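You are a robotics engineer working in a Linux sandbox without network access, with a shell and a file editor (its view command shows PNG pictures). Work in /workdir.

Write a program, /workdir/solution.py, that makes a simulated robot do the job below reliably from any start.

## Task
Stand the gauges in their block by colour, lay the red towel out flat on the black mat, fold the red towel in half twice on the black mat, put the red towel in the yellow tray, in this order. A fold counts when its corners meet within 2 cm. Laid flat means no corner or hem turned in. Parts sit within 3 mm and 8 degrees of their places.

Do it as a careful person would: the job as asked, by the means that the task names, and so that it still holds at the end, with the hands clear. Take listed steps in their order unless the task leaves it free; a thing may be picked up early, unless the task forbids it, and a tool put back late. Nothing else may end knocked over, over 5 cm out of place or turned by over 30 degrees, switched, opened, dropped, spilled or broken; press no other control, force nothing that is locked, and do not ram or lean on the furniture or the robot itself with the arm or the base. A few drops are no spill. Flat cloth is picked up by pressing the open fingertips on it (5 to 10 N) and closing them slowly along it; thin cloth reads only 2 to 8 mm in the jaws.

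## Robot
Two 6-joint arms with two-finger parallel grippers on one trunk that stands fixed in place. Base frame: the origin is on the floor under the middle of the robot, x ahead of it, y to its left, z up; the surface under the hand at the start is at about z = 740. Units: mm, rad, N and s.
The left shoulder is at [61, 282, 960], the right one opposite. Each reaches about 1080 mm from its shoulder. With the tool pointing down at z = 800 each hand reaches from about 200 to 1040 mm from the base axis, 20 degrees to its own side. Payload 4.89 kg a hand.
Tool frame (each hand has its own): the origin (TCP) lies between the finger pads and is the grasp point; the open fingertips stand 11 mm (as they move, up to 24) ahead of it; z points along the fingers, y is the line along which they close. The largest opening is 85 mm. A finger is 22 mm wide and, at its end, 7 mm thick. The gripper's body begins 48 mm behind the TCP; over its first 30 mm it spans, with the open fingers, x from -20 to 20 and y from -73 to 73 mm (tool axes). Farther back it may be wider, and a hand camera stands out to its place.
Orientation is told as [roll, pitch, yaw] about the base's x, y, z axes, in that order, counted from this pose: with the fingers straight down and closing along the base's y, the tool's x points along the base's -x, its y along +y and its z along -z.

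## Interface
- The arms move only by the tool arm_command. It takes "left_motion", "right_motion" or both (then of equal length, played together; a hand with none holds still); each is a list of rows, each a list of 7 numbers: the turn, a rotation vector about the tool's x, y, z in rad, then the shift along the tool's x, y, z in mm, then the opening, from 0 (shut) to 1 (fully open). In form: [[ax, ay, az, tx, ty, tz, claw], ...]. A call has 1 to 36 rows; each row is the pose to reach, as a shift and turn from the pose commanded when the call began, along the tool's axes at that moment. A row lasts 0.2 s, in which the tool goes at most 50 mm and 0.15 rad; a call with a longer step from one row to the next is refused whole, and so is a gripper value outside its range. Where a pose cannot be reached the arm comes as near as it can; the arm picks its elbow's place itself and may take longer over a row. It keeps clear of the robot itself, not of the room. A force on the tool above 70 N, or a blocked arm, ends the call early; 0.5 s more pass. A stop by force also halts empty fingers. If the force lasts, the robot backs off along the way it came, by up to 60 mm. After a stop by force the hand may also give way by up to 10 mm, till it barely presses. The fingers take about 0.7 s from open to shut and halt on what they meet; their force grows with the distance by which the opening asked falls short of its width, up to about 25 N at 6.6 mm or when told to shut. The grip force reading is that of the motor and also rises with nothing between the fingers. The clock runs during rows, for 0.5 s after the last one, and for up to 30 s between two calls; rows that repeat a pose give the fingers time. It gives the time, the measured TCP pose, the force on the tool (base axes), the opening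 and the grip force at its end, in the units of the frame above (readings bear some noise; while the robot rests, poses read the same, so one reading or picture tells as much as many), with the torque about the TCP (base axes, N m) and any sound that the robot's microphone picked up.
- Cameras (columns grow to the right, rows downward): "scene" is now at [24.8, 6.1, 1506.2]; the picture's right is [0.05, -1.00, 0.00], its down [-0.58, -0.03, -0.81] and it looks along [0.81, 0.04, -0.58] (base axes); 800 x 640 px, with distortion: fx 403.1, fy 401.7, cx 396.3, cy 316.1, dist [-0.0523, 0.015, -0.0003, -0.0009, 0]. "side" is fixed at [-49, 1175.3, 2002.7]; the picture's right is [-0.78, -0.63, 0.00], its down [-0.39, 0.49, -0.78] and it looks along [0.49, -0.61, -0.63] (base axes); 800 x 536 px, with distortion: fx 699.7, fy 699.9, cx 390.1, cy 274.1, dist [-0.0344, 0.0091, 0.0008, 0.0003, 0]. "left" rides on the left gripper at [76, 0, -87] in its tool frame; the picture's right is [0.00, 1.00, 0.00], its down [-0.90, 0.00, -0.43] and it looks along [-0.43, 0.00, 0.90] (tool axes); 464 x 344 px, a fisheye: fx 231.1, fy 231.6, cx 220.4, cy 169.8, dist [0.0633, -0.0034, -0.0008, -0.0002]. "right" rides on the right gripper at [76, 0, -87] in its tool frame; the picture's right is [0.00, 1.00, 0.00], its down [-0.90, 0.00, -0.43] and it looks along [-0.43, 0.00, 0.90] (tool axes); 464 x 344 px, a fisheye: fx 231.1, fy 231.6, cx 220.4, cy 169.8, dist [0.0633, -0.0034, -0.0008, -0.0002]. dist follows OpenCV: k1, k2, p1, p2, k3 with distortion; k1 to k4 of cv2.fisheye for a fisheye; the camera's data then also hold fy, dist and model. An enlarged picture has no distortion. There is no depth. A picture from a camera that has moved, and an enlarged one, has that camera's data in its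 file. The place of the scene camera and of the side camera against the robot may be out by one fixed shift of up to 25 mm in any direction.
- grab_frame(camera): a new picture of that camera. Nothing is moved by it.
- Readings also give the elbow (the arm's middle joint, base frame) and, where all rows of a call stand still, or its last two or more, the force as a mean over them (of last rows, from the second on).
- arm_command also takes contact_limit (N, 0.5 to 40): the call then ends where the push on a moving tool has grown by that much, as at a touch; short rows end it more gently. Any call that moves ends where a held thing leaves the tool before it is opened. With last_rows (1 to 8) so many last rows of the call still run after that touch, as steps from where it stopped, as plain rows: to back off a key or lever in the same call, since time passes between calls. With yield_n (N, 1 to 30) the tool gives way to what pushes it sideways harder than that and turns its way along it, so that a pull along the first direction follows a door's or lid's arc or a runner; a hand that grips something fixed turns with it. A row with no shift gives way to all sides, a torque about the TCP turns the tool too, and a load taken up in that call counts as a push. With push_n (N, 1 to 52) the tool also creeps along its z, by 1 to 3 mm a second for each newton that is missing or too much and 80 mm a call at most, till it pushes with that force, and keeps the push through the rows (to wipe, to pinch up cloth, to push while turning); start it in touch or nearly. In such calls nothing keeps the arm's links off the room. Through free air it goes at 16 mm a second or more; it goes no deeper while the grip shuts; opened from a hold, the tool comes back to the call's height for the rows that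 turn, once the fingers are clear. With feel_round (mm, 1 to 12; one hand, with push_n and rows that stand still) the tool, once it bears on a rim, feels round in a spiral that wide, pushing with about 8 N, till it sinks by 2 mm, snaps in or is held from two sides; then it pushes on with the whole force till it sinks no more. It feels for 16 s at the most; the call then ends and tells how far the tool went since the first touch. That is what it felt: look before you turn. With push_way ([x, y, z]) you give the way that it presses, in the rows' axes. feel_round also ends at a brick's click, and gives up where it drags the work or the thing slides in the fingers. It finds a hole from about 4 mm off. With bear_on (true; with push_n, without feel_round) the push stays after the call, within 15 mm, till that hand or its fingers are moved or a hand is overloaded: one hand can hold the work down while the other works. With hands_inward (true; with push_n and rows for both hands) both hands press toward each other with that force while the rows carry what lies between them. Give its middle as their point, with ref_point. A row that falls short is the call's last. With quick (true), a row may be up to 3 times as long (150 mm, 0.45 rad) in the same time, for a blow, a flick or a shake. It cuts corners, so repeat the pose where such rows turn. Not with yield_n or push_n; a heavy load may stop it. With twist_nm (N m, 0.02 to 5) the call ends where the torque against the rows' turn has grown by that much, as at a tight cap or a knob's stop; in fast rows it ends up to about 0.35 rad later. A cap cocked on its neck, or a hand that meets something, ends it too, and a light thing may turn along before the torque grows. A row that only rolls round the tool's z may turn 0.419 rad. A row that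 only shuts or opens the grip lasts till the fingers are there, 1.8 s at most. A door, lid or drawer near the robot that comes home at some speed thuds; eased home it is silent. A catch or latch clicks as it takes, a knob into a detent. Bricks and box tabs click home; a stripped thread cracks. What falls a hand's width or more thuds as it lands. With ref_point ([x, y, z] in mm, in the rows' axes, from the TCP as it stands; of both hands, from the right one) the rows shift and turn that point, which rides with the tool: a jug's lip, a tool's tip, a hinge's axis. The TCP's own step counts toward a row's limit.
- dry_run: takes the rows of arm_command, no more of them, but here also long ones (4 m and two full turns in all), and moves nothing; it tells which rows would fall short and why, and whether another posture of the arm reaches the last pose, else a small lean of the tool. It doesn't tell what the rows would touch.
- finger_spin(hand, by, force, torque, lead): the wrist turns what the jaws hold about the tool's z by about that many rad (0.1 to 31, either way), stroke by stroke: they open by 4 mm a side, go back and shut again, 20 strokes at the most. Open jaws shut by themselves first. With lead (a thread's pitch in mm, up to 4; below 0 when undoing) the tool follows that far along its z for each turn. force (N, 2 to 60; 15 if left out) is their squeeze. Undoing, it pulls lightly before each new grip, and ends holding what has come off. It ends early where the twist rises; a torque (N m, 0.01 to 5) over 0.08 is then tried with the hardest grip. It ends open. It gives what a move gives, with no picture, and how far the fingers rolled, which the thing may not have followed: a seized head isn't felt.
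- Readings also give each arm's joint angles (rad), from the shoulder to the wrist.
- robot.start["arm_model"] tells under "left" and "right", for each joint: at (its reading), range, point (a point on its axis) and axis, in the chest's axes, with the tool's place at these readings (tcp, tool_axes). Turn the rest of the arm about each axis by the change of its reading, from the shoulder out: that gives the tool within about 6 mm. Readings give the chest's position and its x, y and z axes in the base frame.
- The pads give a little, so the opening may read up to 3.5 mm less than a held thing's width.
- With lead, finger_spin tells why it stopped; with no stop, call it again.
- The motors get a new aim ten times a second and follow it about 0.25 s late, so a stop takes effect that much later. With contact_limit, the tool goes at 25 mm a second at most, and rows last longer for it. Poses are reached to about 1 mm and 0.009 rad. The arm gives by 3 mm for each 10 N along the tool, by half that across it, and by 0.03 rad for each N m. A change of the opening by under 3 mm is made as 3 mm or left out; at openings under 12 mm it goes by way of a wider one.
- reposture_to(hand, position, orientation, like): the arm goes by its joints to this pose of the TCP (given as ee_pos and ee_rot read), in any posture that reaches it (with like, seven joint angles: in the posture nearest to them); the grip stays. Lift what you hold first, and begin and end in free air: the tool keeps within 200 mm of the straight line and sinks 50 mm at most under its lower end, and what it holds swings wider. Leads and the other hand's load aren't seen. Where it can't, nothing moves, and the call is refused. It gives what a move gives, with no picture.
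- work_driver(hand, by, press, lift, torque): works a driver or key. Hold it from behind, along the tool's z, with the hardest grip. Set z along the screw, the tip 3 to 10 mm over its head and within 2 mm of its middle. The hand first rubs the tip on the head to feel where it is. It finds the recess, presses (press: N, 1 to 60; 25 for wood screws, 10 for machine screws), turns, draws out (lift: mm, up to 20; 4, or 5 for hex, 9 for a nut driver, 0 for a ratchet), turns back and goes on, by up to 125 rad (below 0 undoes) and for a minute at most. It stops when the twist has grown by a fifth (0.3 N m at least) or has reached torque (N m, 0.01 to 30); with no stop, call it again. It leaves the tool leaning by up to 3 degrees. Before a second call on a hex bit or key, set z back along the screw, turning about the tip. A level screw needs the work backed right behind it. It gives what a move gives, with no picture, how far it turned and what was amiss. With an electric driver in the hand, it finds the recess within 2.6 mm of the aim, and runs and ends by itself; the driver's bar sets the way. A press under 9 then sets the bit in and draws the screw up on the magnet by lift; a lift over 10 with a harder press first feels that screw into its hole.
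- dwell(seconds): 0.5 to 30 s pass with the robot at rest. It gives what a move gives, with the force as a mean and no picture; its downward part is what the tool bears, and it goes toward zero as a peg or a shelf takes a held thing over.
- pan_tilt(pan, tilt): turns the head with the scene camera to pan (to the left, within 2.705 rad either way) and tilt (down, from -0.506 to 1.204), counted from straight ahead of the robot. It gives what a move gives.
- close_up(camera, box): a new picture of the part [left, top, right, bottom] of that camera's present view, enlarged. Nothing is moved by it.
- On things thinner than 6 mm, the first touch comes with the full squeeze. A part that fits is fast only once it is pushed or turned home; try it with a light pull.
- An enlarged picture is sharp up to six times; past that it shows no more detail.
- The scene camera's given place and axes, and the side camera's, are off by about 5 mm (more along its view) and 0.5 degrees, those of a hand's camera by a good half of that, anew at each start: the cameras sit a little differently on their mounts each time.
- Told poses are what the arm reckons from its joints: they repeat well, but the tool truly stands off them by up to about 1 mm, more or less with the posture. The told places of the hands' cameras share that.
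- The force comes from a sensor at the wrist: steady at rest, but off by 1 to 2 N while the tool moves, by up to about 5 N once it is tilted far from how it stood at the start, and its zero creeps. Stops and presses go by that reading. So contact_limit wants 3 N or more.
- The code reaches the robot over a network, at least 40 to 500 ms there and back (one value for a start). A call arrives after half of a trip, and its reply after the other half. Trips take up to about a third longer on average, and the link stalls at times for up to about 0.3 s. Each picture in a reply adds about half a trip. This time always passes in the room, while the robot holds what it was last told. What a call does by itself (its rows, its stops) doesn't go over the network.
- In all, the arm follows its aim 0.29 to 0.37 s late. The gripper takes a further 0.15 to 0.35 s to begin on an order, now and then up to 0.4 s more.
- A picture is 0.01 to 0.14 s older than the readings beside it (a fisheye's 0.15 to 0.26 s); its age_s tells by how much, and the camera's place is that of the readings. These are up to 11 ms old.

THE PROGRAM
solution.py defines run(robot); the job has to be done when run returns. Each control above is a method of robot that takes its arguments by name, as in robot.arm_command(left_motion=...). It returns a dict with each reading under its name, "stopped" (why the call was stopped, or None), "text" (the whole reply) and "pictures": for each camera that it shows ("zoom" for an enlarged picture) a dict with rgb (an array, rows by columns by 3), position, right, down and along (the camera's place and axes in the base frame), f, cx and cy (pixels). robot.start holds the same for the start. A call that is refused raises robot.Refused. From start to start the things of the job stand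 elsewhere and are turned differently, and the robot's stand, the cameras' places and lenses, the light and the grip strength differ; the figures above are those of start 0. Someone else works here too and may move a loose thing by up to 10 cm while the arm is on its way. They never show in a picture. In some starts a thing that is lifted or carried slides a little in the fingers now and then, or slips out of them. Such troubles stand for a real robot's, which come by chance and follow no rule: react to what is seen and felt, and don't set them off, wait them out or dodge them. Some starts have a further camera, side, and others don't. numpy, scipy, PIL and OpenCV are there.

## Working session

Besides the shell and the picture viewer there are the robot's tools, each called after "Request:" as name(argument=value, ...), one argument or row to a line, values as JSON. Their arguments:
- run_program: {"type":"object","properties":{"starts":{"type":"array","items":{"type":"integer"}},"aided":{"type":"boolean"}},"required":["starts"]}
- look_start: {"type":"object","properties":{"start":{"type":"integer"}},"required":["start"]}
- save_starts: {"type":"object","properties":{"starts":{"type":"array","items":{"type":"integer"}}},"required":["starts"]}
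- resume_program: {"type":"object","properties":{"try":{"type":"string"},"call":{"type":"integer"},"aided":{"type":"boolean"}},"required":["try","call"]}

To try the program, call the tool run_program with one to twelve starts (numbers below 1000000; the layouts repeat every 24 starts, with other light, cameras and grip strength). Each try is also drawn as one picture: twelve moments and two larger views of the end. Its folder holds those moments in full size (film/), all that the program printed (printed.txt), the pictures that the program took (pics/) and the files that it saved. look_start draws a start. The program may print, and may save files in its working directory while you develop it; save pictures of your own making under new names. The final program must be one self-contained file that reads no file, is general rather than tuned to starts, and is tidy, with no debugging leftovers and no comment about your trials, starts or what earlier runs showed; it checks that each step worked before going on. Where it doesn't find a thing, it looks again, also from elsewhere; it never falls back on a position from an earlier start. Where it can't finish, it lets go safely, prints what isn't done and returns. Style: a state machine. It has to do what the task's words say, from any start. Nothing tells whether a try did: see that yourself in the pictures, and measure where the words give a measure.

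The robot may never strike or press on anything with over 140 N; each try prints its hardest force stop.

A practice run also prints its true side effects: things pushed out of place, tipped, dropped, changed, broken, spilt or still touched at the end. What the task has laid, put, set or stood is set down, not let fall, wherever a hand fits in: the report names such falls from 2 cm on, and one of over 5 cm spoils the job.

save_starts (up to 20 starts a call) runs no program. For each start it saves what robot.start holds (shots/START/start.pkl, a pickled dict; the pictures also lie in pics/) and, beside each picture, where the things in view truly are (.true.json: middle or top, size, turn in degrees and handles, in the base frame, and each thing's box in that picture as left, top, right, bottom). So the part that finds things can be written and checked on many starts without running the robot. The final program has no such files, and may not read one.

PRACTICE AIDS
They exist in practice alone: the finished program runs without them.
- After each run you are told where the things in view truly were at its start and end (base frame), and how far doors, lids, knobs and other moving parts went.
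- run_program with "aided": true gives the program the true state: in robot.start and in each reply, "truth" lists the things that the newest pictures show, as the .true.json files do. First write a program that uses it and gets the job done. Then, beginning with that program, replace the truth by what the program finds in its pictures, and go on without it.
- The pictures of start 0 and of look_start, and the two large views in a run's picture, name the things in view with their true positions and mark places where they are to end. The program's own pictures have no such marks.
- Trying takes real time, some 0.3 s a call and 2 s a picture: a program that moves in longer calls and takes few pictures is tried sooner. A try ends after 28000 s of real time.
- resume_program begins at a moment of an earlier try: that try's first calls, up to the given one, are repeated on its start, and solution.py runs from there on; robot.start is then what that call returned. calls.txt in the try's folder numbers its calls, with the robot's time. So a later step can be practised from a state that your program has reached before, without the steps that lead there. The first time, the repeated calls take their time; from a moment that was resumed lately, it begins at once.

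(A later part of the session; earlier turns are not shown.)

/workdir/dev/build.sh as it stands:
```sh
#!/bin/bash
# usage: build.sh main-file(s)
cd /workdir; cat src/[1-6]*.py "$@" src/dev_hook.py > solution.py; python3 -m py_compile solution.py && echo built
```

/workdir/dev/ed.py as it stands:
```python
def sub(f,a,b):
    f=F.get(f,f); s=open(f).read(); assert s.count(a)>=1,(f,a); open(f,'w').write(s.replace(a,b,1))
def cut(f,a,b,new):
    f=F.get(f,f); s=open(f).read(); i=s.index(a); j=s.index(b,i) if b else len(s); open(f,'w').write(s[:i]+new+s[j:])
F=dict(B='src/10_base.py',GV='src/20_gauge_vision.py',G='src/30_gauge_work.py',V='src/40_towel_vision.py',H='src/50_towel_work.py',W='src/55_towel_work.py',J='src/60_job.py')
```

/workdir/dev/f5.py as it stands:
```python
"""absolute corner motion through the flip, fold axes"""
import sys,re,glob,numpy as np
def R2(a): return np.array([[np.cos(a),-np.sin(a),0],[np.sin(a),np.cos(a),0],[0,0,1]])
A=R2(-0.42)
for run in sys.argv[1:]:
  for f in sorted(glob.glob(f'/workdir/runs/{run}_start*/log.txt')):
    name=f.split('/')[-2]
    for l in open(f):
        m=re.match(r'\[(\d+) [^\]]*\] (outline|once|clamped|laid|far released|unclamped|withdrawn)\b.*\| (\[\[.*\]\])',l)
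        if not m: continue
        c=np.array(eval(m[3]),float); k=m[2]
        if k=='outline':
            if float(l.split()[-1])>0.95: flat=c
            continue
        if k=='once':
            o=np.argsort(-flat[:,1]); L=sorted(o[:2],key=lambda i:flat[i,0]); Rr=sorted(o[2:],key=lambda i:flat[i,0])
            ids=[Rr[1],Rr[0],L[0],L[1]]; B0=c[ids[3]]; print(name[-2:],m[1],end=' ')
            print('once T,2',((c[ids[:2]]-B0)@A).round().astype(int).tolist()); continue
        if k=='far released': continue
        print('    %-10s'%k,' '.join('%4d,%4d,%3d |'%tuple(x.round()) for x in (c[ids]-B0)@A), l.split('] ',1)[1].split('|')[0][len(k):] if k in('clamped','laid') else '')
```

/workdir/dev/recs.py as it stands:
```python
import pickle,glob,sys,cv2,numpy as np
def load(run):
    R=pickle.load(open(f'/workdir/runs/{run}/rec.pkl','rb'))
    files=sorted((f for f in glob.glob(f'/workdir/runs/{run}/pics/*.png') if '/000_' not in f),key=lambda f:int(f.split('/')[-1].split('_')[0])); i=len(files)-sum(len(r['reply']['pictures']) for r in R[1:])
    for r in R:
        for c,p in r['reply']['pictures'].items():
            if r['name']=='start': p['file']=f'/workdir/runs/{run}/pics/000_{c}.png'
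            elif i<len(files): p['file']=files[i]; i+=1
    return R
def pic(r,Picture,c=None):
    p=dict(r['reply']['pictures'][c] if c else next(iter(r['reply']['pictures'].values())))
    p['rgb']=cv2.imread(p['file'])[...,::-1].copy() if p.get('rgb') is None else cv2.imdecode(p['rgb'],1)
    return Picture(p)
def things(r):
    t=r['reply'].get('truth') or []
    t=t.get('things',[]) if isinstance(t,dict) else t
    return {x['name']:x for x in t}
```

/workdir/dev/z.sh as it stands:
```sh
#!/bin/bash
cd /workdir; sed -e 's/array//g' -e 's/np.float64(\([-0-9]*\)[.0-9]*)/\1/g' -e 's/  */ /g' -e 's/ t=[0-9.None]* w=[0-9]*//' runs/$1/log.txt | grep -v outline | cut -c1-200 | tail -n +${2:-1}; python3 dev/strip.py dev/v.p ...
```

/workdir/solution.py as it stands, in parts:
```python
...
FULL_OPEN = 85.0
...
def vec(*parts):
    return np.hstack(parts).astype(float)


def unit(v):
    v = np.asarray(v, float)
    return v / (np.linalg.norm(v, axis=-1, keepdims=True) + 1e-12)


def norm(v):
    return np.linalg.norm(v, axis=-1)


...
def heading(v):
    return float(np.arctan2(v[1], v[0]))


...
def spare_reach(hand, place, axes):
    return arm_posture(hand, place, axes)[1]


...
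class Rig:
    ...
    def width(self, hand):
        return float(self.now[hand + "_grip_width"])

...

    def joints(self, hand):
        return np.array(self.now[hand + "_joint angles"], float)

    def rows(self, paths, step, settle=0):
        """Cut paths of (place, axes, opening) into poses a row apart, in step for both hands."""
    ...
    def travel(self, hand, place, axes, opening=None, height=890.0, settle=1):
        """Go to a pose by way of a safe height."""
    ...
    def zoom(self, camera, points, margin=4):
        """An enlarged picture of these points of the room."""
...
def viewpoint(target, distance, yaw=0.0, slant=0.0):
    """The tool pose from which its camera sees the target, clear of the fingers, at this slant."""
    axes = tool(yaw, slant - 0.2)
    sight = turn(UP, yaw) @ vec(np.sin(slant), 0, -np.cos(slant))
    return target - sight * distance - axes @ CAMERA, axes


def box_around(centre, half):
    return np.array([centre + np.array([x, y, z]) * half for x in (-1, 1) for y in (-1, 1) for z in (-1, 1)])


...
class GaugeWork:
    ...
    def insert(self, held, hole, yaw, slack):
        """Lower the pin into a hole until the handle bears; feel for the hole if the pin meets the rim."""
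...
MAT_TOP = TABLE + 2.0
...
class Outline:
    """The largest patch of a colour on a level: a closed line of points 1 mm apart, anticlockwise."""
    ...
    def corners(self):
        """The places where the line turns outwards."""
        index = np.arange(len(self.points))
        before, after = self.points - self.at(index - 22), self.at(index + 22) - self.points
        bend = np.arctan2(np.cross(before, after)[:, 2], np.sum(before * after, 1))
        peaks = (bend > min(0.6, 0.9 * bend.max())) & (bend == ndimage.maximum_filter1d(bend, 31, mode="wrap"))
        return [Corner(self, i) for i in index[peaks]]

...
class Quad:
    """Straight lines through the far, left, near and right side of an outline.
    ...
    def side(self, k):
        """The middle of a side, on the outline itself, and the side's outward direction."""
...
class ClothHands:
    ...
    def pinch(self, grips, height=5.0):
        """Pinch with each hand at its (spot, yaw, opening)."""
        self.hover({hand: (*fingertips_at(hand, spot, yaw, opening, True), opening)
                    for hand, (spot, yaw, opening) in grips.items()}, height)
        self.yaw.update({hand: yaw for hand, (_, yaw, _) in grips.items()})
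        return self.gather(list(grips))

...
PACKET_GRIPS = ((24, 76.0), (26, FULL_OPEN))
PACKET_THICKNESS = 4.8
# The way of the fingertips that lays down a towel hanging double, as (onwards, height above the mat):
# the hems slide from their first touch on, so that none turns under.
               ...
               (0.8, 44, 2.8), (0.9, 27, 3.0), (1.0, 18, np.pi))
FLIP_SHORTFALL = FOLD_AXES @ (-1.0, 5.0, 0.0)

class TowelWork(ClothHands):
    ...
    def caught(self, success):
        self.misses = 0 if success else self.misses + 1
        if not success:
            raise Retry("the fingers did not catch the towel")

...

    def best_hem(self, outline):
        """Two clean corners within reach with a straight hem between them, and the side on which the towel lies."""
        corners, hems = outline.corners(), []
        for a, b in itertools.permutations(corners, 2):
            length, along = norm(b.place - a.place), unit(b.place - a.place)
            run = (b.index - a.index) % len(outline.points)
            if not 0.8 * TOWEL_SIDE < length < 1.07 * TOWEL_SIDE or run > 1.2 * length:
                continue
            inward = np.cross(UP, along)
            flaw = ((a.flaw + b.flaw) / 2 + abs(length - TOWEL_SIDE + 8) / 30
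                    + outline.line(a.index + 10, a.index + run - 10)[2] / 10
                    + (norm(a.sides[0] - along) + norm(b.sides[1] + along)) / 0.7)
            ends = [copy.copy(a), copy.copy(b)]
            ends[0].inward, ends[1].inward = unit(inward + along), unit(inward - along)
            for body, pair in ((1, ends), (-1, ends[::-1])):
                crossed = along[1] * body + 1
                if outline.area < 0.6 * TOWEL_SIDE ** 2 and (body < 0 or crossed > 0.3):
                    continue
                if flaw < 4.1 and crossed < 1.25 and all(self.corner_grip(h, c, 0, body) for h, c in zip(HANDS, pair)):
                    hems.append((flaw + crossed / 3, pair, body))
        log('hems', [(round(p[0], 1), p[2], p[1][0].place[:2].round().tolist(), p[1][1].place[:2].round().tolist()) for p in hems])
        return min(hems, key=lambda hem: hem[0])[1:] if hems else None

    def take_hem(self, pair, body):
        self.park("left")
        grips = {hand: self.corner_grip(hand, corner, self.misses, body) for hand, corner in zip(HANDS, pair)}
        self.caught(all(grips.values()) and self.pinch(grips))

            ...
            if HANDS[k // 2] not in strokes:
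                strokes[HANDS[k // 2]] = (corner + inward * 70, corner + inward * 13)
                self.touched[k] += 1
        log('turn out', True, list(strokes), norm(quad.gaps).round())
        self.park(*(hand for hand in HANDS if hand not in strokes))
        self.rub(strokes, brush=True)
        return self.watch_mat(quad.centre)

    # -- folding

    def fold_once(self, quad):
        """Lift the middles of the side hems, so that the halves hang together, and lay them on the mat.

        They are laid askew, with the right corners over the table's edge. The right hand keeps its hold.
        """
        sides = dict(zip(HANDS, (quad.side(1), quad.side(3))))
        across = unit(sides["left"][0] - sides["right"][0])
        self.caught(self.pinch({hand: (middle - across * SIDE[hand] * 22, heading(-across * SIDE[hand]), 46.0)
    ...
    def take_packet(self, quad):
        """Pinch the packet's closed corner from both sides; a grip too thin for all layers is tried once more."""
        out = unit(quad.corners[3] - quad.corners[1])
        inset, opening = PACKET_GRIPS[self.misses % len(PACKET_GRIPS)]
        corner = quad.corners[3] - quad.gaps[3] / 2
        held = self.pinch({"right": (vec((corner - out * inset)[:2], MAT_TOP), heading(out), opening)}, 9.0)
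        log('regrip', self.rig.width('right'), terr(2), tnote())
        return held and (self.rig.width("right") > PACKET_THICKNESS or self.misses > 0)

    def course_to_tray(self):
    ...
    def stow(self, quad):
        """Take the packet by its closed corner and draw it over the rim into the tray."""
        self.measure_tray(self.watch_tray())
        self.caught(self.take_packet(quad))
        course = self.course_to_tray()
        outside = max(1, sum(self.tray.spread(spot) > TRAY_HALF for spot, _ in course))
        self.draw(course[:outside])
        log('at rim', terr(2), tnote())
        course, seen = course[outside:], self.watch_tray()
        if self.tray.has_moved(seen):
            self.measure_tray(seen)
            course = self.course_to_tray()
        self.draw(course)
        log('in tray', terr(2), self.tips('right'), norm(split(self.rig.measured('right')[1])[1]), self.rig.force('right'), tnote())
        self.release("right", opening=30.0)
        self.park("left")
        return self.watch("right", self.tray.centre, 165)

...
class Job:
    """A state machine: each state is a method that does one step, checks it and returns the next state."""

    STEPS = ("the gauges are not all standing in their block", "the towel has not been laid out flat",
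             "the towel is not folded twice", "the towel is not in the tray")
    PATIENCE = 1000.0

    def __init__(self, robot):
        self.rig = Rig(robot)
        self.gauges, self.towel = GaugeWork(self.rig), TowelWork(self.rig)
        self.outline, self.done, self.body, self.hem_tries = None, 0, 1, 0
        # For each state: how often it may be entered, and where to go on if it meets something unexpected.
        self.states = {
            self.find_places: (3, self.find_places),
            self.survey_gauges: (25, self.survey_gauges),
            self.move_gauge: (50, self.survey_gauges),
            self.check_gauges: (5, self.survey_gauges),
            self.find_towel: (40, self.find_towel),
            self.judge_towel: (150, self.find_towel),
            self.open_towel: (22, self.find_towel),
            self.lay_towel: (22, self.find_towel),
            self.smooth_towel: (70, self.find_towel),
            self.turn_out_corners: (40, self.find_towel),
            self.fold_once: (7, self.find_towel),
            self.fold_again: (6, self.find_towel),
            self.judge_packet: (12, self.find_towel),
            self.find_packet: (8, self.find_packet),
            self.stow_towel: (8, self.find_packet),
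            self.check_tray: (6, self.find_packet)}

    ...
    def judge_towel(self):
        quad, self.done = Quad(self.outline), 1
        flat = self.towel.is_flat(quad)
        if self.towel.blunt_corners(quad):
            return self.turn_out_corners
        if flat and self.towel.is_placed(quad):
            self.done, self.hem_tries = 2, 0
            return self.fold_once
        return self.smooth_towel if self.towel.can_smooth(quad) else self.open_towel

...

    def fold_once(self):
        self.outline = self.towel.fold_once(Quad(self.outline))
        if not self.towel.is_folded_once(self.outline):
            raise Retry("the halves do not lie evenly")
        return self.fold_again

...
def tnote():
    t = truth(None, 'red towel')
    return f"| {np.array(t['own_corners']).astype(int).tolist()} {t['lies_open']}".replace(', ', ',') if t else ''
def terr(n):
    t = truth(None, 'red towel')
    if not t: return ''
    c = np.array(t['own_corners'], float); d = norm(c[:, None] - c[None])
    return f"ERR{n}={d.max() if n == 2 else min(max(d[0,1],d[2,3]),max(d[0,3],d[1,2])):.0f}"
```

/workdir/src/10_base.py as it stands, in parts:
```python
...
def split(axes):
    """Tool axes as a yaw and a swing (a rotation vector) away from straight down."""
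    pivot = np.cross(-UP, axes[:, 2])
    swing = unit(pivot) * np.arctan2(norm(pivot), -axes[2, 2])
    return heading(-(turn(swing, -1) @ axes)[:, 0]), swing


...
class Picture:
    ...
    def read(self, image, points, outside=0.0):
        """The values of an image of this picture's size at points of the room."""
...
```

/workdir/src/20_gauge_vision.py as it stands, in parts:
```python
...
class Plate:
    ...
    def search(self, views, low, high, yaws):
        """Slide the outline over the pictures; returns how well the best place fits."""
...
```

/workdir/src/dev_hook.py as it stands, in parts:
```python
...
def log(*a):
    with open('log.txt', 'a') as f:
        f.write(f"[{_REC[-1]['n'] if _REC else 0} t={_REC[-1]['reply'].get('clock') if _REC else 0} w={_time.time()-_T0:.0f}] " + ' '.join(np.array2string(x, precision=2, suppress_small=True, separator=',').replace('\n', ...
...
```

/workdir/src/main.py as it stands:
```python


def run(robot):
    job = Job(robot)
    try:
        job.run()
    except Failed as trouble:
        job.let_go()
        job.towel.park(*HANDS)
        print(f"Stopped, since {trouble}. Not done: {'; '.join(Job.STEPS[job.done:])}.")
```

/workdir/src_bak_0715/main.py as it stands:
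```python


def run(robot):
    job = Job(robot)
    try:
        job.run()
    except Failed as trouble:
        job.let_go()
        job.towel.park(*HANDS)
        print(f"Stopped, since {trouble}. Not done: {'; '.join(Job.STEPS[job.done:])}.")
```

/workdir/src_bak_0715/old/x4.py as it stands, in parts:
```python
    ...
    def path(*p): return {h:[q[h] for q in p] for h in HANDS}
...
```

```bash
cd /workdir; python3 dev/f3.py 046 | cut -c1-150; python3 dev/f5.py 046 | cut -c1-200 | head -30
```

```text
79 253 flat z [13  0  4  0] once L(3-B) [-3 -3  3] R(2-T) [-13  -6   7]
     withdrawn  21,-10,12 |   4, -2, 3 |  -2, -3, 3 | up-low  14, -5 e26 
     regrip     23,-14,13 |   7, -4, 3 |   0, -4, 3 | up-low  15, -6 e29 head -67 len 195 w 3.6 lean 0.00
     regrip     22,-13,13 |   7, -3, 3 |   0, -3, 3 | up-low  15, -6 e28 head -65 len 194 w 4.1 lean 0.00
     at rim     22,-12,13 |   7, -2, 3 |  -1, -4, 3 | up-low  15, -5 e28 head -52 len 180 w 3.6 lean 0.00
     in tray    20,-20,12 |   9, -3, 2 |   0, -5, 3 | up-low  15, -9 e30 head -49 len 191 w 3.6 lean 0.80
81 259 flat z [7 0 4 0] once L(3-B) [-18 -13   3] R(2-T) [ -9 -10   8]
     withdrawn  -8,-11,14 | -14, -2, 6 | -12, -8, 3 | up-low  -5, -2 e19 
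     regrip     -5,-14,13 |  -9, -2, 4 |  -8, -9, 1 | up-low  -3, -3 e19 head -68 len 203 w 3.2 lean 0.01
     regrip     -3,-15,14 |  -6, -1, 6 |  -6, -9, 3 | up-low  -1, -4 e20 head -67 len 197 w 3.5 lean 0.00
     at rim     -2,-15,13 |  -5, -1, 5 |  -5, -8, 2 | up-low  -1, -4 e20 head -59 len 184 w 3.5 lean 0.00
     in tray    -4,-21,13 |  -3, -1, 6 |  -4, -7, 3 | up-low  -1, -7 e24 head -59 len 195 w 3.5 lean 0.44
83 226 flat z [0 0 0 0] once L(3-B) [-6  6  2] R(2-T) [-10  10  -9]
     withdrawn  -2,  8, 4 | -13,  1, 5 |  -6,  2, 2 | up-low  -5,  3 e14 
     regrip      0,  4, 4 |  -8,  1, 3 |  -1,  2, 2 | up-low  -3,  2 e 9 head -66 len 203 w 3.1 lean 0.00
     regrip      2,  3, 3 |  -7,  1, 3 |   0,  2, 1 | up-low  -2,  1 e 9 head -65 len 202 w 3.7 lean 0.00
     at rim      2,  4, 3 |  -7,  1, 3 |   0,  2, 1 | up-low  -2,  1 e 9 head -60 len 187 w 3.7 lean 0.00
     in tray    -2, -2, 5 |  -5,  0, 4 |   1, -1, 1 | up-low  -4, -1 e 7 head -54 len 200 w 3.7 lean 0.44
84 350 flat z [13  0  0  0] once L(3-B) [-5 -2  1] R(2-T) [-16  -5  13]
     withdrawn  20, -4,17 |   2, -1, 7 |  -4, -3, 1 | up-low  13, -1 e28 
     regrip     20,-11,16 |   5,  0, 6 |  -1, -1, 1 | up-low  13, -5 e27 head -67 len 199 w 4.1 lean 0.00
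     regrip     19,-15,16 |   4,  0, 6 |  -1, -3, 2 | up-low  13, -7 e29 head -65 len 197 w 4.1 lean 0.00
     at rim     20,-15,14 |   6, -1, 5 |   0, -4, 2 | up-low  13, -6 e28 head -52 len 180 w 4.1 lean 0.00
     in tray    18,-14,15 |   7,  1, 5 |   1, -1, 2 | up-low  12, -6 e27 head -48 len 196 w 3.5 lean 0.57
85 269 flat z [0 0 0 0] once L(3-B) [-4  2  1] R(2-T) [-4  4 -1]
     withdrawn  -6,  1, 7 |  -9, -1, 6 |  -4,  1, 1 | up-low  -5,  0 e10 
     regrip     -2, -2, 7 |  -5, -1, 5 |  -1,  1, 2 | up-low  -3, -2 e 7 head -68 len 200 w 4.1 lean 0.00
     regrip     -2, -4, 7 |  -4, -3, 5 |   0,  0, 2 | up-low  -3, -3 e 8 head -66 len 200 w 4.1 lean 0.00
     at rim      1, -5, 6 |  -1, -3, 5 |   1,  0, 2 | up-low  -1, -4 e 7 head -55 len 183 w 4.1 lean 0.01
     in tray     0, -6, 7 |   1, -2, 6 |   3,  0, 2 | up-low  -1, -4 e 9 head -49 len 200 w 4.1 lean 0.63
86 241 flat z [14  5  0  0] once L(3-B) [-3 -9  2] R(2-T) [-14 -11  21]
     withdrawn  20,-11,19 |   4, -1, 6 |  -1, -8, 4 | up-low  12, -2 e29 
     regrip     16,-18,18 |   5,  0, 3 |   0, -9, 4 | up-low  11, -5 e30 head -63 len 191 w 2.9 lean 0.00
     regrip     17,-19,18 |   6,  0, 3 |   0, -8, 4 | up-low  11, -6 e31 head -60 len 197 w 0.0 lean 0.00
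     regrip     18,-20,17 |   6,  0, 2 |   0, -9, 4 | up-low  12, -6 e31 head -65 len 193 w 3.5 lean 0.00
     at rim     16,-15,15 |   7,  3, 2 |   1, -8, 2 | up-low  11, -2 e26 head -52 len 178 w 3.5 lean 0.00
     in tray    18,-19,18 |  10,  4, 3 |   1, -4, 2 | up-low  13, -6 e31 head -49 len 191 w 3.5 lean 0.64
87 199 flat z [6 0 0 1] once L(3-B) [9 7 0] R(2-T) [-4 10  7]
     withdrawn  -1,  8,10 |  -3,  1, 3 |   9,  6, 1 | up-low  -7,  1 e14 
     regrip      0,  4,10 |  -1, -1, 4 |  10,  5, 1 | up-low  -5, -1 e13 head -64 len 202 w 3.1 lean 0.00
     regrip      0,  2,10 |  -2, -2, 4 |  10,  6, 1 | up-low  -5, -3 e13 head -62 len 199 w 3.1 lean 0.00
     at rim      2,  1, 9 |   0, -3, 4 |  10,  6, 2 | up-low  -4, -4 e13 head -53 len 183 w 3.1 lean 0.00
     in tray    -2, -2,11 |  -2, -4, 4 |  11,  8, 2 | up-low  -7, -7 e18 head -51 len 198 w 3.1 lean 0.52
88 324 flat z [0 0 0 0] once L(3-B) [-4 -3  0] R(2-T) [-3  2 -1]
     withdrawn  -1, -3, 4 |  -6, -5, 3 |  -3, -5, 1 | up-low  -2, -1 e 8 
     regrip      1, -6, 5 |  -4, -4, 3 |  -1, -4, 2 | up-low  -1, -3 e 7 head -68 len 199 w 4.0 lean 0.01
     regrip      3, -8, 5 |  -2, -4, 3 |   0, -4, 2 | up-low   0, -4 e 9 head -65 len 201 w 4.0 lean 0.00
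     at rim      6, -7, 5 |   2, -4, 3 |   3, -3, 2 | up-low   2, -4 e10 head -59 len 186 w 4.0 lean 0.00
     in tray     6, -6, 9 |   5, -1, 8 |   2, -1, 2 | up-low   4, -3 e12 head -28 len 200 w 3.6 lean 0.76
89 244 flat z [0 0 0 4] once L(3-B) [-6 -7  0] R(2-T) [-7 -1 10]
     withdrawn  -7, -1, 5 | -10, -4, 3 |  -4, -7, 1 | up-low  -6,  1 e11 
     regrip     -5, -2, 7 |  -7, -4, 3 |  -2, -6, 1 | up-low  -5,  0 e 8 head -65 len 202 w 3.1 lean 0.00
     regrip     -3, -4, 6 |  -6, -5, 3 |  -2, -7, 1 | up-low  -3, -1 e 8 head -62 len 199 w 4.4 lean 0.00
     at rim     -2, -4, 5 |  -5, -5, 4 |  -1, -6, 1 | up-low  -3, -1 e 8 head -52 len 185 w 4.0 lean 0.00
     in tray    -4, -7, 5 |  -4, -3, 3 |   0, -5, 2 | up-low  -4, -3 e 9 head -30 len 198 w 4.0 lean 0.80
90 216 flat z [ 0  1  0 18] once L(3-B) [-2 -1  1] R(2-T) [-6  2  3]
     withdrawn  -1,  0, 3 |  -6, -4, 2 |  -2, -1, 1 | up-low  -3, -2 e 7 
     regrip      2,  0, 3 |  -3, -3, 2 |   1,  0, 2 | up-low  -1, -2 e 6 head -69 len 201 w 3.6 lean 0.00
     regrip      2, -2, 3 |  -2, -4, 2 |   2, -1, 2 | up-low  -1, -3 e 5 head -69 len 197 w 3.2 lean 0.00
     at rim      3, -3, 4 |  -1, -5, 2 |   2, -2, 2 | up-low   0, -3 e 5 head -52 len 177 w 3.2 lean 0.00
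     in tray     0, -4, 4 |   0, -2, 2 |   3,  0, 2 | up-low  -1, -3 e 5 head -46 len 194 w 3.2 lean 0.64
91 403 flat z [ 4  7 11  0] once L(3-B) [ 2 -8 12] R(2-T) [-10   3  21]
     withdrawn   1,  0,12 |  -3, -3, 7 |  -1, -2, 6 | up-low   0, -1 e12 
     regrip      2, -5,10 |  -2, -4, 7 |   0, -2, 6 | up-low   0, -3 e11 head -66 len 199 w 4.8 lean 0.00
     regrip      1, -7, 8 |  -1, -4, 7 |   0, -2, 6 | up-low   0, -5 e10 head -63 len 200 w 3.1 lean 0.00
     at rim      3, -8, 9 |   2, -6, 8 |   3, -3, 7 | up-low   1, -5 e12 head -60 len 182 w 3.1 lean 0.00
     in tray     3,-11, 9 |   2, -6, 8 |   1, -3, 8 | up-low   2, -7 e14 head -53 len 202 w 3.1 lean 0.44
92 199 flat z [7 0 0 0] once L(3-B) [-7 -2  1] R(2-T) [-7  5 -2]
     withdrawn  -3, -3,11 |  -7, -4, 9 |  -5, -2, 0 | up-low  -2, -2 e12 
     regrip      0, -2,10 |  -4, -4, 9 |  -3, -1, 1 | up-low  -1, -2 e10 head -67 len 205 w 2.7 lean 0.01
     regrip      1, -4, 9 |  -3, -4, 7 |  -1, -1, 2 | up-low  -1, -4 e 9 head -66 len 197 w 3.5 lean 0.00
     at rim      0, -4, 8 |  -3, -5, 7 |  -2, -1, 1 | up-low   0, -4 e 9 head -46 len 181 w 3.5 lean 0.00
     in tray     0, -6, 8 |  -1, -3, 7 |   0,  0, 2 | up-low  -1, -4 e10 head -41 len 197 w 3.5 lean 0.64
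79 253 once T,2 [[22, -320, -21], [10, -325, -14]]
    clamped      24,-316, -3 |    6,-327, -2 |   -3,  -3,  3 |    0,   0,  0 |  [ 572.4,-114.7, 743.3] 3.20 [-1.6, 1.7,-0.8] 
    laid         27, -13, 17 |   11,  -9, 28 |   -2,  -6,  4 |    0,  -2,  1 |  ERR2=33 3.20 [-0.08,-0.57, 0.35] [ 1.43,-0.02,-0.66] 
    unclamped    28, -15, 20 |    9,  -8, 22 |   -2,  -6,  4 |    0,  -2,  1 | 
    withdrawn    21, -13, 12 |    4,  -5,  3 |   -2,  -5,  3 |    0,  -2,  0 | 
81 259 once T,2 [[-3, -323, -22], [-12, -334, -14]]
    clamped      -6,-326, -3 |  -14,-335, -2 |  -18, -13,  3 |   -1,   0,  0 |  [ 569.6,-108.1, 743.2] 3.20 [2.3,0.3,1.7] 
    laid         -1, -10, 25 |   -9,  -9, 30 |  -19, -15,  3 |   -1,   0,  1 |  ERR2=31 3.20 [-0.22, 0.78, 0.55] [-0.51,-0.25,-0.26] 
    unclamped     0, -15, 28 |   -9,  -7, 25 |  -12, -10,  3 |   -1,   0, -1 | 
    withdrawn    -9, -12, 11 |  -14,  -2,  3 |  -12,  -9,  0 |   -1,   0, -3 | 
83 226 once T,2 [[4, -327, -8], [-6, -317, -17]]
    clamped       5,-327, -2 |  -11,-319, -1 |   -6,   6,  2 |    0,   0,  0 |  [571.9,-41.3,743.1] 2.40 [-2. , 5.9,-4.1] 
    laid         11,   9, 29 |   -3,  -6, 35 |   -6,   2,  3 |    0,   0,  1 |  ERR2=35 2.40 [ 0.53,-0.86, 0.45] [-0.49,-0.47, 0.44] 
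    unclamped     6,   6, 25 |   -4,  -6, 31 |   -5,   2,  3 |    1,   0,  1 | 
    withdrawn    -1,   8,  2 |  -12,   1,  3 |   -5,   2,  0 |    1,   0, -2 | 
84 350 once T,2 [[21, -320, -16], [5, -325, -3]]
    clamped      22,-320, -1 |    2,-324,  0 |   -6,  -4,  1 |   -1,  -1,  0 |  [ 570.3,-163.3, 741.8] 3.20 [-5.5, 2.4,-0.7] 
    laid         25,  -6, 21 |    7,  -9, 31 |   -5,  -6,  1 |   -1,  -3,  0 |  ERR2=36 3.20 [0.19,0.31,0.45] [-0.96,-0.77,-0.21] 
    unclamped    25,  -9, 25 |    7,  -8, 28 |   -5,  -6,  1 |   -1,  -3,  0 | 
    withdrawn    18,  -7, 17 |    1,  -4,  7 |   -5,  -6,  1 |   -1,  -3,  0 | 
85 269 once T,2 [[1, -328, -13], [-3, -324, -14]]
    clamped      -1,-329, -1 |   -7,-326,  0 |   -4,   2,  1 |    0,   0,  0 |  [ 572.2,-157. , 742.5] 2.90 [-1.6, 1.4, 5.1] 
    laid          7,   1, 35 |    0,  -9, 36 |   -4,  -1,  1 |   -1,  -1,  0 |  ERR2=37 2.90 [ 0.32,-0.27, 1.25] [-0.82,-0.81,-0.11] 
    unclamped     2,  -4, 31 |   -2,  -8, 33 |   -4,  -1,  1 |   -1,  -1,  0 | 
    withdrawn    -6,  -1,  7 |   -9,  -2,  6 |   -4,  -1,  1 |   -1,  -1,  0 | 
86 241 once T,2 [[19, -318, -19], [5, -328, 2]]
    clamped      22,-316,  0 |    5,-328,  1 |   -3,  -9,  2 |    0,   0,  0 |  [ 570.7,-190.7, 743.7] 3.50 [ 4.5,-2.5,-0.1] 
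    laid         24, -14, 19 |   10,  -9, 30 |   -2, -11,  3 |    0,  -2,  0 |  ERR2=32 3.50 [-0.34, 0.73,-0.55] [-0.17, 0.26,-0.11] 
    unclamped    25, -14, 24 |    8,  -6, 25 |   -2, -11,  3 |   -1,  -3,  0 | 
    withdrawn    19, -13, 19 |    3,  -3,  6 |   -2, -11,  4 |   -1,  -3,  0 | 
```

```bash
cd /workdir; cat > dev/sh.py <<'E'
import glob,re,numpy as np
for f in sorted(glob.glob('runs/0[34]*_start*/log.txt')):
    L=open(f).read().split('\n')
    for i,l in enumerate(L):
        m=re.search(r'\] hems (\[.*\])',l)
        if not m: continue
        try: H=eval(m[1].replace('np.float64',''))
        except Exception: continue
        if not H or len(H[0])<4: continue
        def cr(h):
            d=np.array(h[2])-h[3]; return 1-d[1]/np.hypot(*d)
        h=min(H,key=lambda h:h[0])
        if cr(h)>0.5:
            nxt=[x for x in L[i+1:i+14] if re.search('pinched|RETRY|outline|stretched',x)][:5]
            print(f.split('/')[1],h,'cr %.2f'%cr(h))
            for x in nxt: 
                print('     ',x[:170])
                if 'outline' in x or 'RETRY' in x: break
E
python3 dev/sh.py | head -70; grep -h "\] hems" runs/046_*/log.txt | sed 's/np.float64//g' | cut -c1-330 | grep -v "hems \[\]"
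```

```text
036_start49 (2.0, -1, [629.0, 135.0], [949.0, 102.0]) cr 0.90
      [78 t=258.1 w=947] pinched [('left', array([643., 110., 755.]), 0.0), ('right', array([935.,  78., 752.]), 5.5)] | [[668,-155,743],[880,-199,743],[953,87,753],[630,135,74
      [78 t=258.1 w=947] RETRY the fingers did not catch the towel
036_start49 (2.7, -1, [630.0, 136.0], [948.0, 86.0]) cr 0.84
      [89 t=300.7 w=1033] pinched [('left', array([641., 104., 755.]), 2.8), ('right', array([931.,  58., 753.]), 3.5)] | [[660,-151,743],[896,-185,743],[950,55,751],[630,118,7
      [93 t=None w=1089] stretched 292.38 0.00 0.79 [-0.7,-1.7, 0.2] [ 0.7, 1.4,-0.6] | [[798,100,829],[741,-186,861],[779,-184,1085],[784,139,1083]] 0.07
      [96 t=None w=1122] stretched 267.90 1.57 0.82 [-0.8,-1.3,-0.1] [0.7,1.8,0. ] | [[785,83,832],[748,-216,862],[793,-158,1086],[782,126,1083]] 0.1
      [102 t=None w=1181] outline left 0.84 True | [[719,106,743],[754,-215,743],[1016,-153,743],[996,123,743]] 0.81
036_start54 (1.6, 1, [942.0, 152.0], [615.0, 138.0]) cr 0.96
      [98 t=309.5 w=916] pinched [('left', array([929., 124., 756.]), 2.4), ('right', array([631., 107., 755.]), 2.4)] | [[955,-153,743],[937,124,762],[615,119,741],[653,-163,7
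      [102 t=None w=962] stretched 299.80 0.00 0.88 [ 0.3,-1.9,-0.2] [ 0.1, 1.1,-0.9] | [[769,185,817],[780,188,1105],[777,-138,1082],[764,-109,832]] 0.07
      [108 t=None w=1015] outline left 0.94 True | [[931,189,743],[618,185,741],[649,-136,743],[912,-116,743]] 0.92
036_start54 (2.8, 1, [929.0, 168.0], [619.0, 58.0]) cr 0.67
      [169 t=545.2 w=1445] pinched [('left', array([921., 140., 753.]), 0.0), ('right', array([642.,  41., 755.]), 0.0)] | [[927,161,743],[620,63,741],[789,-190,743],[913,-140,
      [169 t=545.2 w=1445] RETRY the fingers did not catch the towel
036_start54 (2.8, 1, [930.0, 161.0], [621.0, 62.0]) cr 0.69
      [180 t=583.1 w=1521] pinched [('left', array([924., 127., 754.]), 2.4), ('right', array([646.,  38., 755.]), 2.4)] | [[932,146,751],[625,44,743],[775,-187,743],[915,-135,
      [184 t=None w=1571] stretched 296.98 0.00 0.78 [ 0.1,-2.7,-0.4] [-1.3, 2.6,-0.6] | [[775,191,1088],[775,-138,1083],[775,-113,824],[781,188,870]] 0.1
      [187 t=None w=1605] stretched 270.30 1.57 0.69 [ 0. ,-3.4,-0.3] [-0.9, 2.2,-0.7] | [[775,177,1088],[799,-112,1083],[810,-111,825],[784,183,871]] 0.11
      [190 t=None w=1650] stretched 282.35 -1.57 0.76 [ 0.5,-2.4,-0.3] [-1.4, 2. ,-0.7] | [[775,184,1087],[763,-114,1082],[747,-104,823],[778,184,869]] 0.1
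      [196 t=None w=1729] outline left 0.85 True | [[642,182,743],[656,-124,743],[903,-154,743],[892,155,743]] 0.84
036_start55 (1.6, 1, [670.0, -125.0], [1004.0, -128.0]) cr 0.99
      [132 t=444.7 w=1399] pinched [('left', array([ 686., -102.,  753.]), 0.0), ('right', array([ 991., -104.,  754.]), 2.7)] | [[1012,181,743],[992,-119,750],[679,-124,743],[
      [132 t=444.7 w=1399] RETRY the fingers did not catch the towel
036_start58 (2.0, 1, [950.0, 153.0], [630.0, 185.0]) cr 1.10
      [140 t=469.1 w=1375] pinched [('left', array([918., 140., 754.]), 2.3), ('right', array([643., 154., 755.]), 2.7)] | [[925,-161,743],[933,154,743],[636,155,755],[644,-101
      [144 t=None w=1419] stretched 271.12 0.00 0.82 [-0.4,-2.7, 0.1] [-1. , 2.4, 1.2] | [[796,217,825],[762,169,1082],[780,-113,1099],[761,-84,830]] 0.13
      [150 t=None w=1476] outline left 0.93 True | [[957,198,743],[635,174,743],[619,-103,743],[926,-104,743]] 0.92
036_start59 (1.7, 1, [1011.0, 295.0], [680.0, 291.0]) cr 0.99
      [146 t=442.9 w=1343] pinched [('left', array([997., 265., 753.]), 2.3), ('right', array([699., 262., 753.]), 2.3)] | [[1010,280,744],[684,274,743],[683,-17,743],[989,3,74
      [150 t=None w=1389] stretched 299.09 0.00 0.85 [-1. ,-1.8,-0.9] [ 0.6, 2.5,-0.6] | [[773,291,1079],[779,-36,1086],[800,-29,824],[769,271,836]] 0.06
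      [156 t=None w=1448] outline left 0.91 True | [[645,289,743],[648,-35,743],[926,-32,743],[908,273,743]] 0.89
038_start45 (2.1, 1, [935.0, 136.0], [630.0, 142.0]) cr 1.02
      [89 t=283.2 w=996] RETRY a hand did not get to the towel
038_start45 (2.2, 1, [936.0, 137.0], [630.0, 142.0]) cr 1.02
      [95 t=304.9 w=1023] RETRY a hand did not get to the towel
038_start45 (2.3, 1, [936.0, 137.0], [629.0, 142.0]) cr 1.02
      [101 t=327.4 w=1046] RETRY a hand did not get to the towel
038_start45 (2.1, 1, [936.0, 136.0], [630.0, 142.0]) cr 1.02
      [107 t=350.1 w=1069] RETRY a hand did not get to the towel
038_start45 (2.2, 1, [936.0, 136.0], [630.0, 142.0]) cr 1.02
      [113 t=373.6 w=1091] RETRY a hand did not get to the towel
038_start45 (2.2, 1, [936.0, 136.0], [630.0, 142.0]) cr 1.02
      [119 t=395.8 w=1115] RETRY a hand did not get to the towel
038_start45 (2.2, 1, [936.0, 136.0], [629.0, 142.0]) cr 1.02
      [125 t=420.2 w=1141] RETRY a hand did not get to the towel
038_start45 (2.2, -1, [630.0, 142.0], [936.0, 136.0]) cr 0.98
      [131 t=442.5 w=1169] RETRY a hand did not get to the towel
038_start45 (2.2, 1, [936.0, 137.0], [629.0, 142.0]) cr 1.02
      [137 t=464.7 w=1195] RETRY a hand did not get to the towel
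038_start45 (2.2, -1, [630.0, 143.0], [936.0, 137.0]) cr 0.98
      [143 t=487.9 w=1218] RETRY a hand did not get to the towel
038_start45 (2.2, 1, [935.0, 136.0], [630.0, 142.0]) cr 1.02
      [149 t=510.0 w=1242] RETRY a hand did not get to the towel
038_start45 (2.3, 1, [936.0, 137.0], [630.0, 142.0]) cr 1.02
      [155 t=532.2 w=1265] RETRY a hand did not get to the towel
038_start45 (2.3, 1, [936.0, 136.0], [629.0, 142.0]) cr 1.02
      [161 t=554.6 w=1288] RETRY a hand did not get to the towel
038_start45 (2.2, 1, [935.0, 137.0], [630.0, 143.0]) cr 1.02
      [167 t=576.4 w=1312] RETRY a hand did not get to the towel
038_start45 (2.1, -1, [629.0, 142.0], [935.0, 137.0]) cr 0.98
      [173 t=599.8 w=1335] RETRY a hand did not get to the towel
038_start45 (2.3, 1, [936.0, 136.0], [630.0, 142.0]) cr 1.02
      [179 t=624.3 w=1360] RETRY a hand did not get to the towel
038_start45 (2.3, 1, [936.0, 136.0], [629.0, 142.0]) cr 1.02
      [185 t=647.2 w=1382] RETRY a hand did not get to the towel
038_start45 (2.2, 1, [935.0, 136.0], [630.0, 142.0]) cr 1.02
      [191 t=670.0 w=1403] RETRY a hand did not get to the towel
038_start45 (2.3, 1, [936.0, 137.0], [629.0, 143.0]) cr 1.02
      [197 t=691.5 w=1426] RETRY a hand did not get to the towel
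[222 t=None w=1471] hems [((1.8), -1, [988.0, 194.0], [995.0, -135.0]), ((1.6), 1, [988.0, 194.0], [658.0, 186.0]), ((4.1), 1, [658.0, 186.0], [661.0, -80.0])]
[235 t=None w=1382] hems [((1.7), 1, [978.0, 147.0], [650.0, 118.0]), ((3.9), 1, [650.0, 118.0], [676.0, -153.0])]
[233 t=None w=1423] hems [((2.7), -1, [935.0, 99.0], [875.0, -196.0]), ((3.2), 1, [935.0, 99.0], [629.0, 157.0]), ((3.1), -1, [629.0, 157.0], [935.0, 99.0])]
[295 t=None w=1517] hems [((2.1), -1, [996.0, 201.0], [1003.0, -127.0]), ((2.1), 1, [996.0, 201.0], [664.0, 185.0])]
[287 t=None w=1999] hems [((2.3), 1, [997.0, 244.0], [666.0, 266.0])]
```

```bash
cd /workdir; for f in runs/046_*/log.txt; do echo -n "${f:14:2} "; grep -h "\] once" $f | cut -d'|' -f1 | cut -c1-150; done; for f in runs/046_*/log.txt; do echo -n "${f:14:2} "; grep -h "\] twice" $f | head -1| cut -d'|' -f1 | sed 's/\[\[.*\]\] len/len/' | cut -c1-150; done; for f in runs/046_*/log.txt; do echo -n "${f:14:2} "; grep -h "\] stowed" $f | cut -c1-150; done; grep -h RETRY runs/046_*/log.txt | cut -d']' -f2 | sort | uniq -c
```

```text
79 [253 t=None w=1708] once ERR1=16 [[ 699.39, 182.88], [ 567.58,-120.02]] [145.39,142.22] 330.34 0.51 
81 [259 t=None w=1821] once ERR1=23 [[ 697.93, 187.97], [ 560.2 ,-115.22]] [147.5 ,149.63] 333.00 0.52 
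83 [226 t=None w=1537] once ERR1=17 [[701.81,255.27], [557.85,-46.05]] [142.81,151.4 ] 333.95 0.52 
84 [350 t=None w=2438] once ERR1=21 [[ 697.17, 131.03], [ 564.41,-169.86]] [146.64,145.17] 328.88 0.51 
85 [269 t=None w=1768] once ERR1=5 [[ 699.99, 137.8 ], [ 559.24,-161.9 ]] [144.81,151.13] 331.10 0.52 
86 [241 t=None w=1596] once ERR1=27 [[ 698.51, 103.33], [ 566.72,-197.9 ]] [145.82,143.32] 328.79 0.51 
87 [199 t=None w=1184] once ERR1=13 [[ 703.42, 188.64], [ 567.78,-118.43]] [143.43,142.07] 335.70 0.52 
88 [324 t=None w=1856] once ERR1=5 [[ 698.88, 184.13], [ 562.79,-115.71]] [145.54,147.53] 329.28 0.52 
89 [244 t=None w=1593] once ERR1=12 [[ 700.57, 184.6 ], [ 564.95,-117.48]] [144.63,145.28] 331.13 0.51 
90 [216 t=None w=1472] once ERR1=7 [[699.7 ,233.05], [562.79,-68.14]] [144.57,146.76] 330.85 0.52 
91 [403 t=None w=2999] once ERR1=24 [[695.57,231.49], [558.9 ,-67.57]] [146.43,149.28] 328.81 0.51 
92 [199 t=None w=1266] once ERR1=8 [[ 696.39, 183.13], [ 559.99,-116.21]] [145.81,148.29] 328.95 0.51 
79 [264 t=None w=1890] twice ERR2=26 len [161.,178.,164.,167.] gap [7.,6.,4.,4.] bulge 11.59 0.26 
81 [270 t=None w=2013] twice ERR2=20 len [170.,170.,162.,176.] gap [4.,1.,6.,7.] bulge 5.05 0.27 
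83 [237 t=None w=1693] twice ERR2=14 len [165.,175.,168.,172.] gap [6.,6.,2.,2.] bulge 7.03 0.27 
84 [361 t=None w=2598] twice ERR2=29 len [166.,172.,168.,172.] gap [2.,8.,7.,6.] bulge 5.03 0.27 
85 [280 t=None w=1905] twice ERR2=10 len [163.,172.,167.,168.] gap [4.,2.,5.,2.] bulge 4.09 0.26 
86 [252 t=None w=1776] twice ERR2=30 len [152.,171.,161.,176.] gap [3.,6.,2.,7.] bulge 7.97 0.25 
87 [210 t=None w=1338] twice ERR2=14 len [165.,165.,168.,174.] gap [10., 3., 2., 3.] bulge 7.89 0.26 
88 [335 t=None w=2021] twice ERR2=8 len [165.,172.,165.,167.] gap [0.,4.,3.,3.] bulge 2.70 0.26 
89 [255 t=None w=1751] twice ERR2=11 len [167.,173.,163.,172.] gap [5.,3.,2.,2.] bulge 6.91 0.26 
90 [227 t=None w=1629] twice ERR2=7 len [166.,171.,166.,168.] gap [4.,4.,3.,2.] bulge 3.47 0.26 
91 [414 t=None w=3164] twice ERR2=12 len [164.,167.,168.,170.] gap [0.,4.,3.,4.] bulge 4.11 0.26 
92 [210 t=None w=1408] twice ERR2=12 len [166.,171.,167.,170.] gap [0.,3.,4.,3.] bulge 3.43 0.27 
79 [290 t=None w=2110] stowed ERR2=29 99.09 len [138.,164.,162.,176.] gap [3.,5.,5.,1.] bulge 11.50 0.23
81 [296 t=None w=2195] stowed ERR2=26 103.91 len [140.,162.,168.,178.] gap [ 2., 4.,10., 0.] bulge 15.07 0.23
83 [263 t=None w=1934] stowed ERR2=7 99.49 len [148.,157.,163.,172.] gap [1.,1.,4.,1.] bulge 14.46 0.23
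84 [387 t=None w=2762] stowed ERR2=28 90.51 len [145.,168.,168.,175.] gap [4.,6.,5.,1.] bulge 13.90 0.24
85 [306 t=None w=2147] stowed ERR2=10 98.61 len [145.,159.,165.,171.] gap [1.,3.,4.,2.] bulge 14.97 0.23
86 [292 t=None w=2068] stowed ERR2=32 93.90 len [145.,167.,168.,165.] gap [1.,8.,4.,1.] bulge 13.30 0.24
87 [236 t=None w=1571] stowed ERR2=19 89.71 len [149.,168.,170.,168.] gap [ 4.,10., 3., 0.] bulge 13.40 0.24
88 [361 t=None w=2213] stowed ERR2=10 100.77 len [147.,163.,165.,174.] gap [5.,5.,4.,2.] bulge 12.37 0.24
89 [281 t=None w=2055] stowed ERR2=9 118.18 len [148.,158.,164.,170.] gap [1.,4.,4.,1.] bulge 15.72 0.23
90 [253 t=None w=1886] stowed ERR2=6 94.20 len [141.,162.,167.,174.] gap [1.,5.,5.,6.] bulge 9.45 0.23
91 [440 t=None w=3360] stowed ERR2=15 99.15 len [145.,164.,167.,177.] gap [2.,6.,3.,1.] bulge 15.03 0.24
92 [236 t=None w=1635] stowed ERR2=12 93.33 len [145.,159.,167.,174.] gap [1.,5.,5.,1.] bulge 14.52 0.23
      1  RETRY the black gauge has moved 
     13  RETRY the fingers did not catch the towel 
      1  RETRY the gauge has slipped from the fingers 
```

```bash
cd /workdir; cat > /tmp/t.py <<'E'
import sys; sys.path.insert(0,'/workdir')
from solution import *
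for my in (-70,30,130):
  for tx in (990,1015,1045):
    T=vec(tx,my-164,MAT_TOP); s=''
    for yaw in (0.8,1.0,1.2):
      for sl in (0.7,0.85):
        p,a=viewpoint(T+(-20,20,0),300,yaw,sl); s+=' %.1f/%.2f:%4.0f'%(yaw,sl,spare_reach('right',p,a))
    print(my,tx,s, p.round())
E
python3 /tmp/t.py
```

```text
-70 990  0.8/0.70: 133 0.8/0.85: 180 1.0/0.70: 104 1.0/0.85: 142 1.2/0.70:  69 1.2/0.85:  96 [ 929. -319.  917.]
-70 1015  0.8/0.70: 108 0.8/0.85: 155 1.0/0.70:  79 1.0/0.85: 117 1.2/0.70:  44 1.2/0.85:  71 [ 954. -319.  917.]
-70 1045  0.8/0.70:  78 0.8/0.85: 125 1.0/0.70:  50 1.0/0.85:  87 1.2/0.70:  14 1.2/0.85:  41 [ 984. -319.  917.]
30 990  0.8/0.70: 118 0.8/0.85: 169 1.0/0.70:  93 1.0/0.85: 136 1.2/0.70:  61 1.2/0.85:  94 [ 929. -219.  917.]
30 1015  0.8/0.70:  94 0.8/0.85: 144 1.0/0.70:  69 1.0/0.85: 112 1.2/0.70:  37 1.2/0.85:  70 [ 954. -219.  917.]
30 1045  0.8/0.70:  64 0.8/0.85: 115 1.0/0.70:  39 1.0/0.85:  82 1.2/0.70:   7 1.2/0.85:  40 [ 984. -219.  917.]
130 990  0.8/0.70:  91 0.8/0.85: 144 1.0/0.70:  70 1.0/0.85: 117 1.2/0.70:  42 1.2/0.85:  80 [ 929. -119.  917.]
130 1015  0.8/0.70:  67 0.8/0.85: 120 1.0/0.70:  46 1.0/0.85:  93 1.2/0.70:  18 1.2/0.85:  55 [ 954. -119.  917.]
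130 1045  0.8/0.70:  39 0.8/0.85:  91 1.0/0.70:  18 1.0/0.85:  64 1.2/0.70: -11 1.2/0.85:  26 [ 984. -119.  917.]
```

```bash
cd /workdir; cat > /tmp/e.py <<'E'
exec(open('dev/ed.py').read())
sub('W','PACKET_THICKNESS = 4.8\n','')
sub('W','''from both sides; a grip too thin for all layers is tried once more."""''','''from both sides."""''')
sub('W','''        held = self.pinch({"right": (vec((corner - out * inset)[:2], MAT_TOP), heading(out), opening)}, 9.0)
        log('regrip', self.rig.width('right'), terr(2), tnote())
        return held and (self.rig.width("right") > PACKET_THICKNESS or self.misses > 0)
''','''        self.caught(self.pinch({"right": (vec((corner - out * inset)[:2], MAT_TOP), heading(out), opening)}, 9.0))
        log('regrip', self.rig.width('right'), terr(2), tnote())
''')
sub('W','self.caught(self.take_packet(quad))','self.take_packet(quad)')
sub('W','(-1.0, 5.0, 0.0)','(-1.0, 2.5, 0.0)')
sub('W','''    def best_hem(self, outline):
        """Two clean corners within reach with a straight hem between them, and the side on which the towel lies."""
''','''    def best_hem(self, outline, sideways=False):
        """Two clean corners within reach with a straight hem between them, and the side on which the towel lies.

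        With sideways it is a hem by which the towel comes to lie a quarter turn round.
        """
''')
sub('W','''                    continue
                if flaw < 4.1''','''                    continue
                if sideways and crossed < 0.6:
                    continue
                if flaw < 4.1''')
sub('W','hems.append((flaw + crossed / 3, pair, body))','hems.append((flaw + crossed / 3 + sideways * (2 * (body < 0) + along[0]), pair, body))')
sub('W','''    # -- folding
''','''    def curl(self, quad):
        """How far the tip of the far right corner stands up, which shows only from the side.

        That corner gets to hang over the table's edge, where a curled tip would be folded in.
        """
        middle = quad.corners[3] + unit(quad.centre - quad.corners[3]) * 40
        self.rig.travel("right", *viewpoint(middle, 300, 1.1, 0.8), FULL_OPEN, settle=2)
        view = self.rig.zoom("right", box_around(middle, vec(95, 95, 0)))
        gap = norm(Quad(Outline(view, "towel", middle[:2] - 90, middle[:2] + 90)).gaps[3])
        log('curl', float(gap), tnote())
        return gap

    # -- folding
''')
sub('J','''    PATIENCE = 1000.0
''','''    PATIENCE = 1200.0
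    # The curl that a corner may have after the towel has been turned so many times.
    CURL_LIMITS = (7.5, 8.5, 10.0, 10.0, np.inf)
''')
sub('J','''        self.outline, self.done, self.body, self.hem_tries = None, 0, 1, 0
''','''        self.outline, self.body = None, 1
        self.done = self.hem_tries = self.turns = 0
''')
sub('J','''            self.fold_once: (7''','''            self.check_corner: (12, self.find_towel),
            self.turn_towel: (5, self.find_towel),
            self.fold_once: (7''')
sub('J','''            self.done, self.hem_tries = 2, 0
            return self.fold_once
''','''            self.done, self.hem_tries = 2, 0
            return self.check_corner
''')
sub('J','''    def fold_once(self):
''','''    def check_corner(self):
        in_time = self.rig.now["clock"] < self.PATIENCE - 200
        curled = in_time and self.towel.curl(Quad(self.outline)) > self.CURL_LIMITS[self.turns]
        return self.turn_towel if curled else self.fold_once

    def turn_towel(self):
        self.turns += 1
        hem = self.towel.best_hem(self.outline, sideways=True)
        if not hem:
            return self.fold_once
        self.body = hem[1]
        self.towel.take_hem(*hem)
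        return self.lay_towel

    def fold_once(self):
''')
sub('B','''    def joints(self, hand):
        return np.array(self.now[hand + "_joint angles"], float)

''','')
E
python3 /tmp/e.py; dev/build.sh src/main.py; grep -n "joints(" solution.py; grep -n '"clock"' solution.py; python3 - <<'E'
import sys; sys.path.insert(0,'/workdir/dev')
import recs
R=recs.load('046_start90')
for r in R[208:218]: print(r['n'],r['name'],'clock' in r['reply'], r['reply'].get('clock'))
E
```

```text
built
2075:        if self.rig.now["clock"] > self.PATIENCE:
2100:        in_time = self.rig.now["clock"] < self.PATIENCE - 200
208 arm_command True 506.2
209 arm_command True 518.2
210 arm_command True 519.7
211 arm_command True 522.3
212 arm_command True 528.9
213 arm_command True 531.9
214 arm_command True 533.7
215 arm_command True 538.6
216 close_up False None
217 arm_command True 547.1
```

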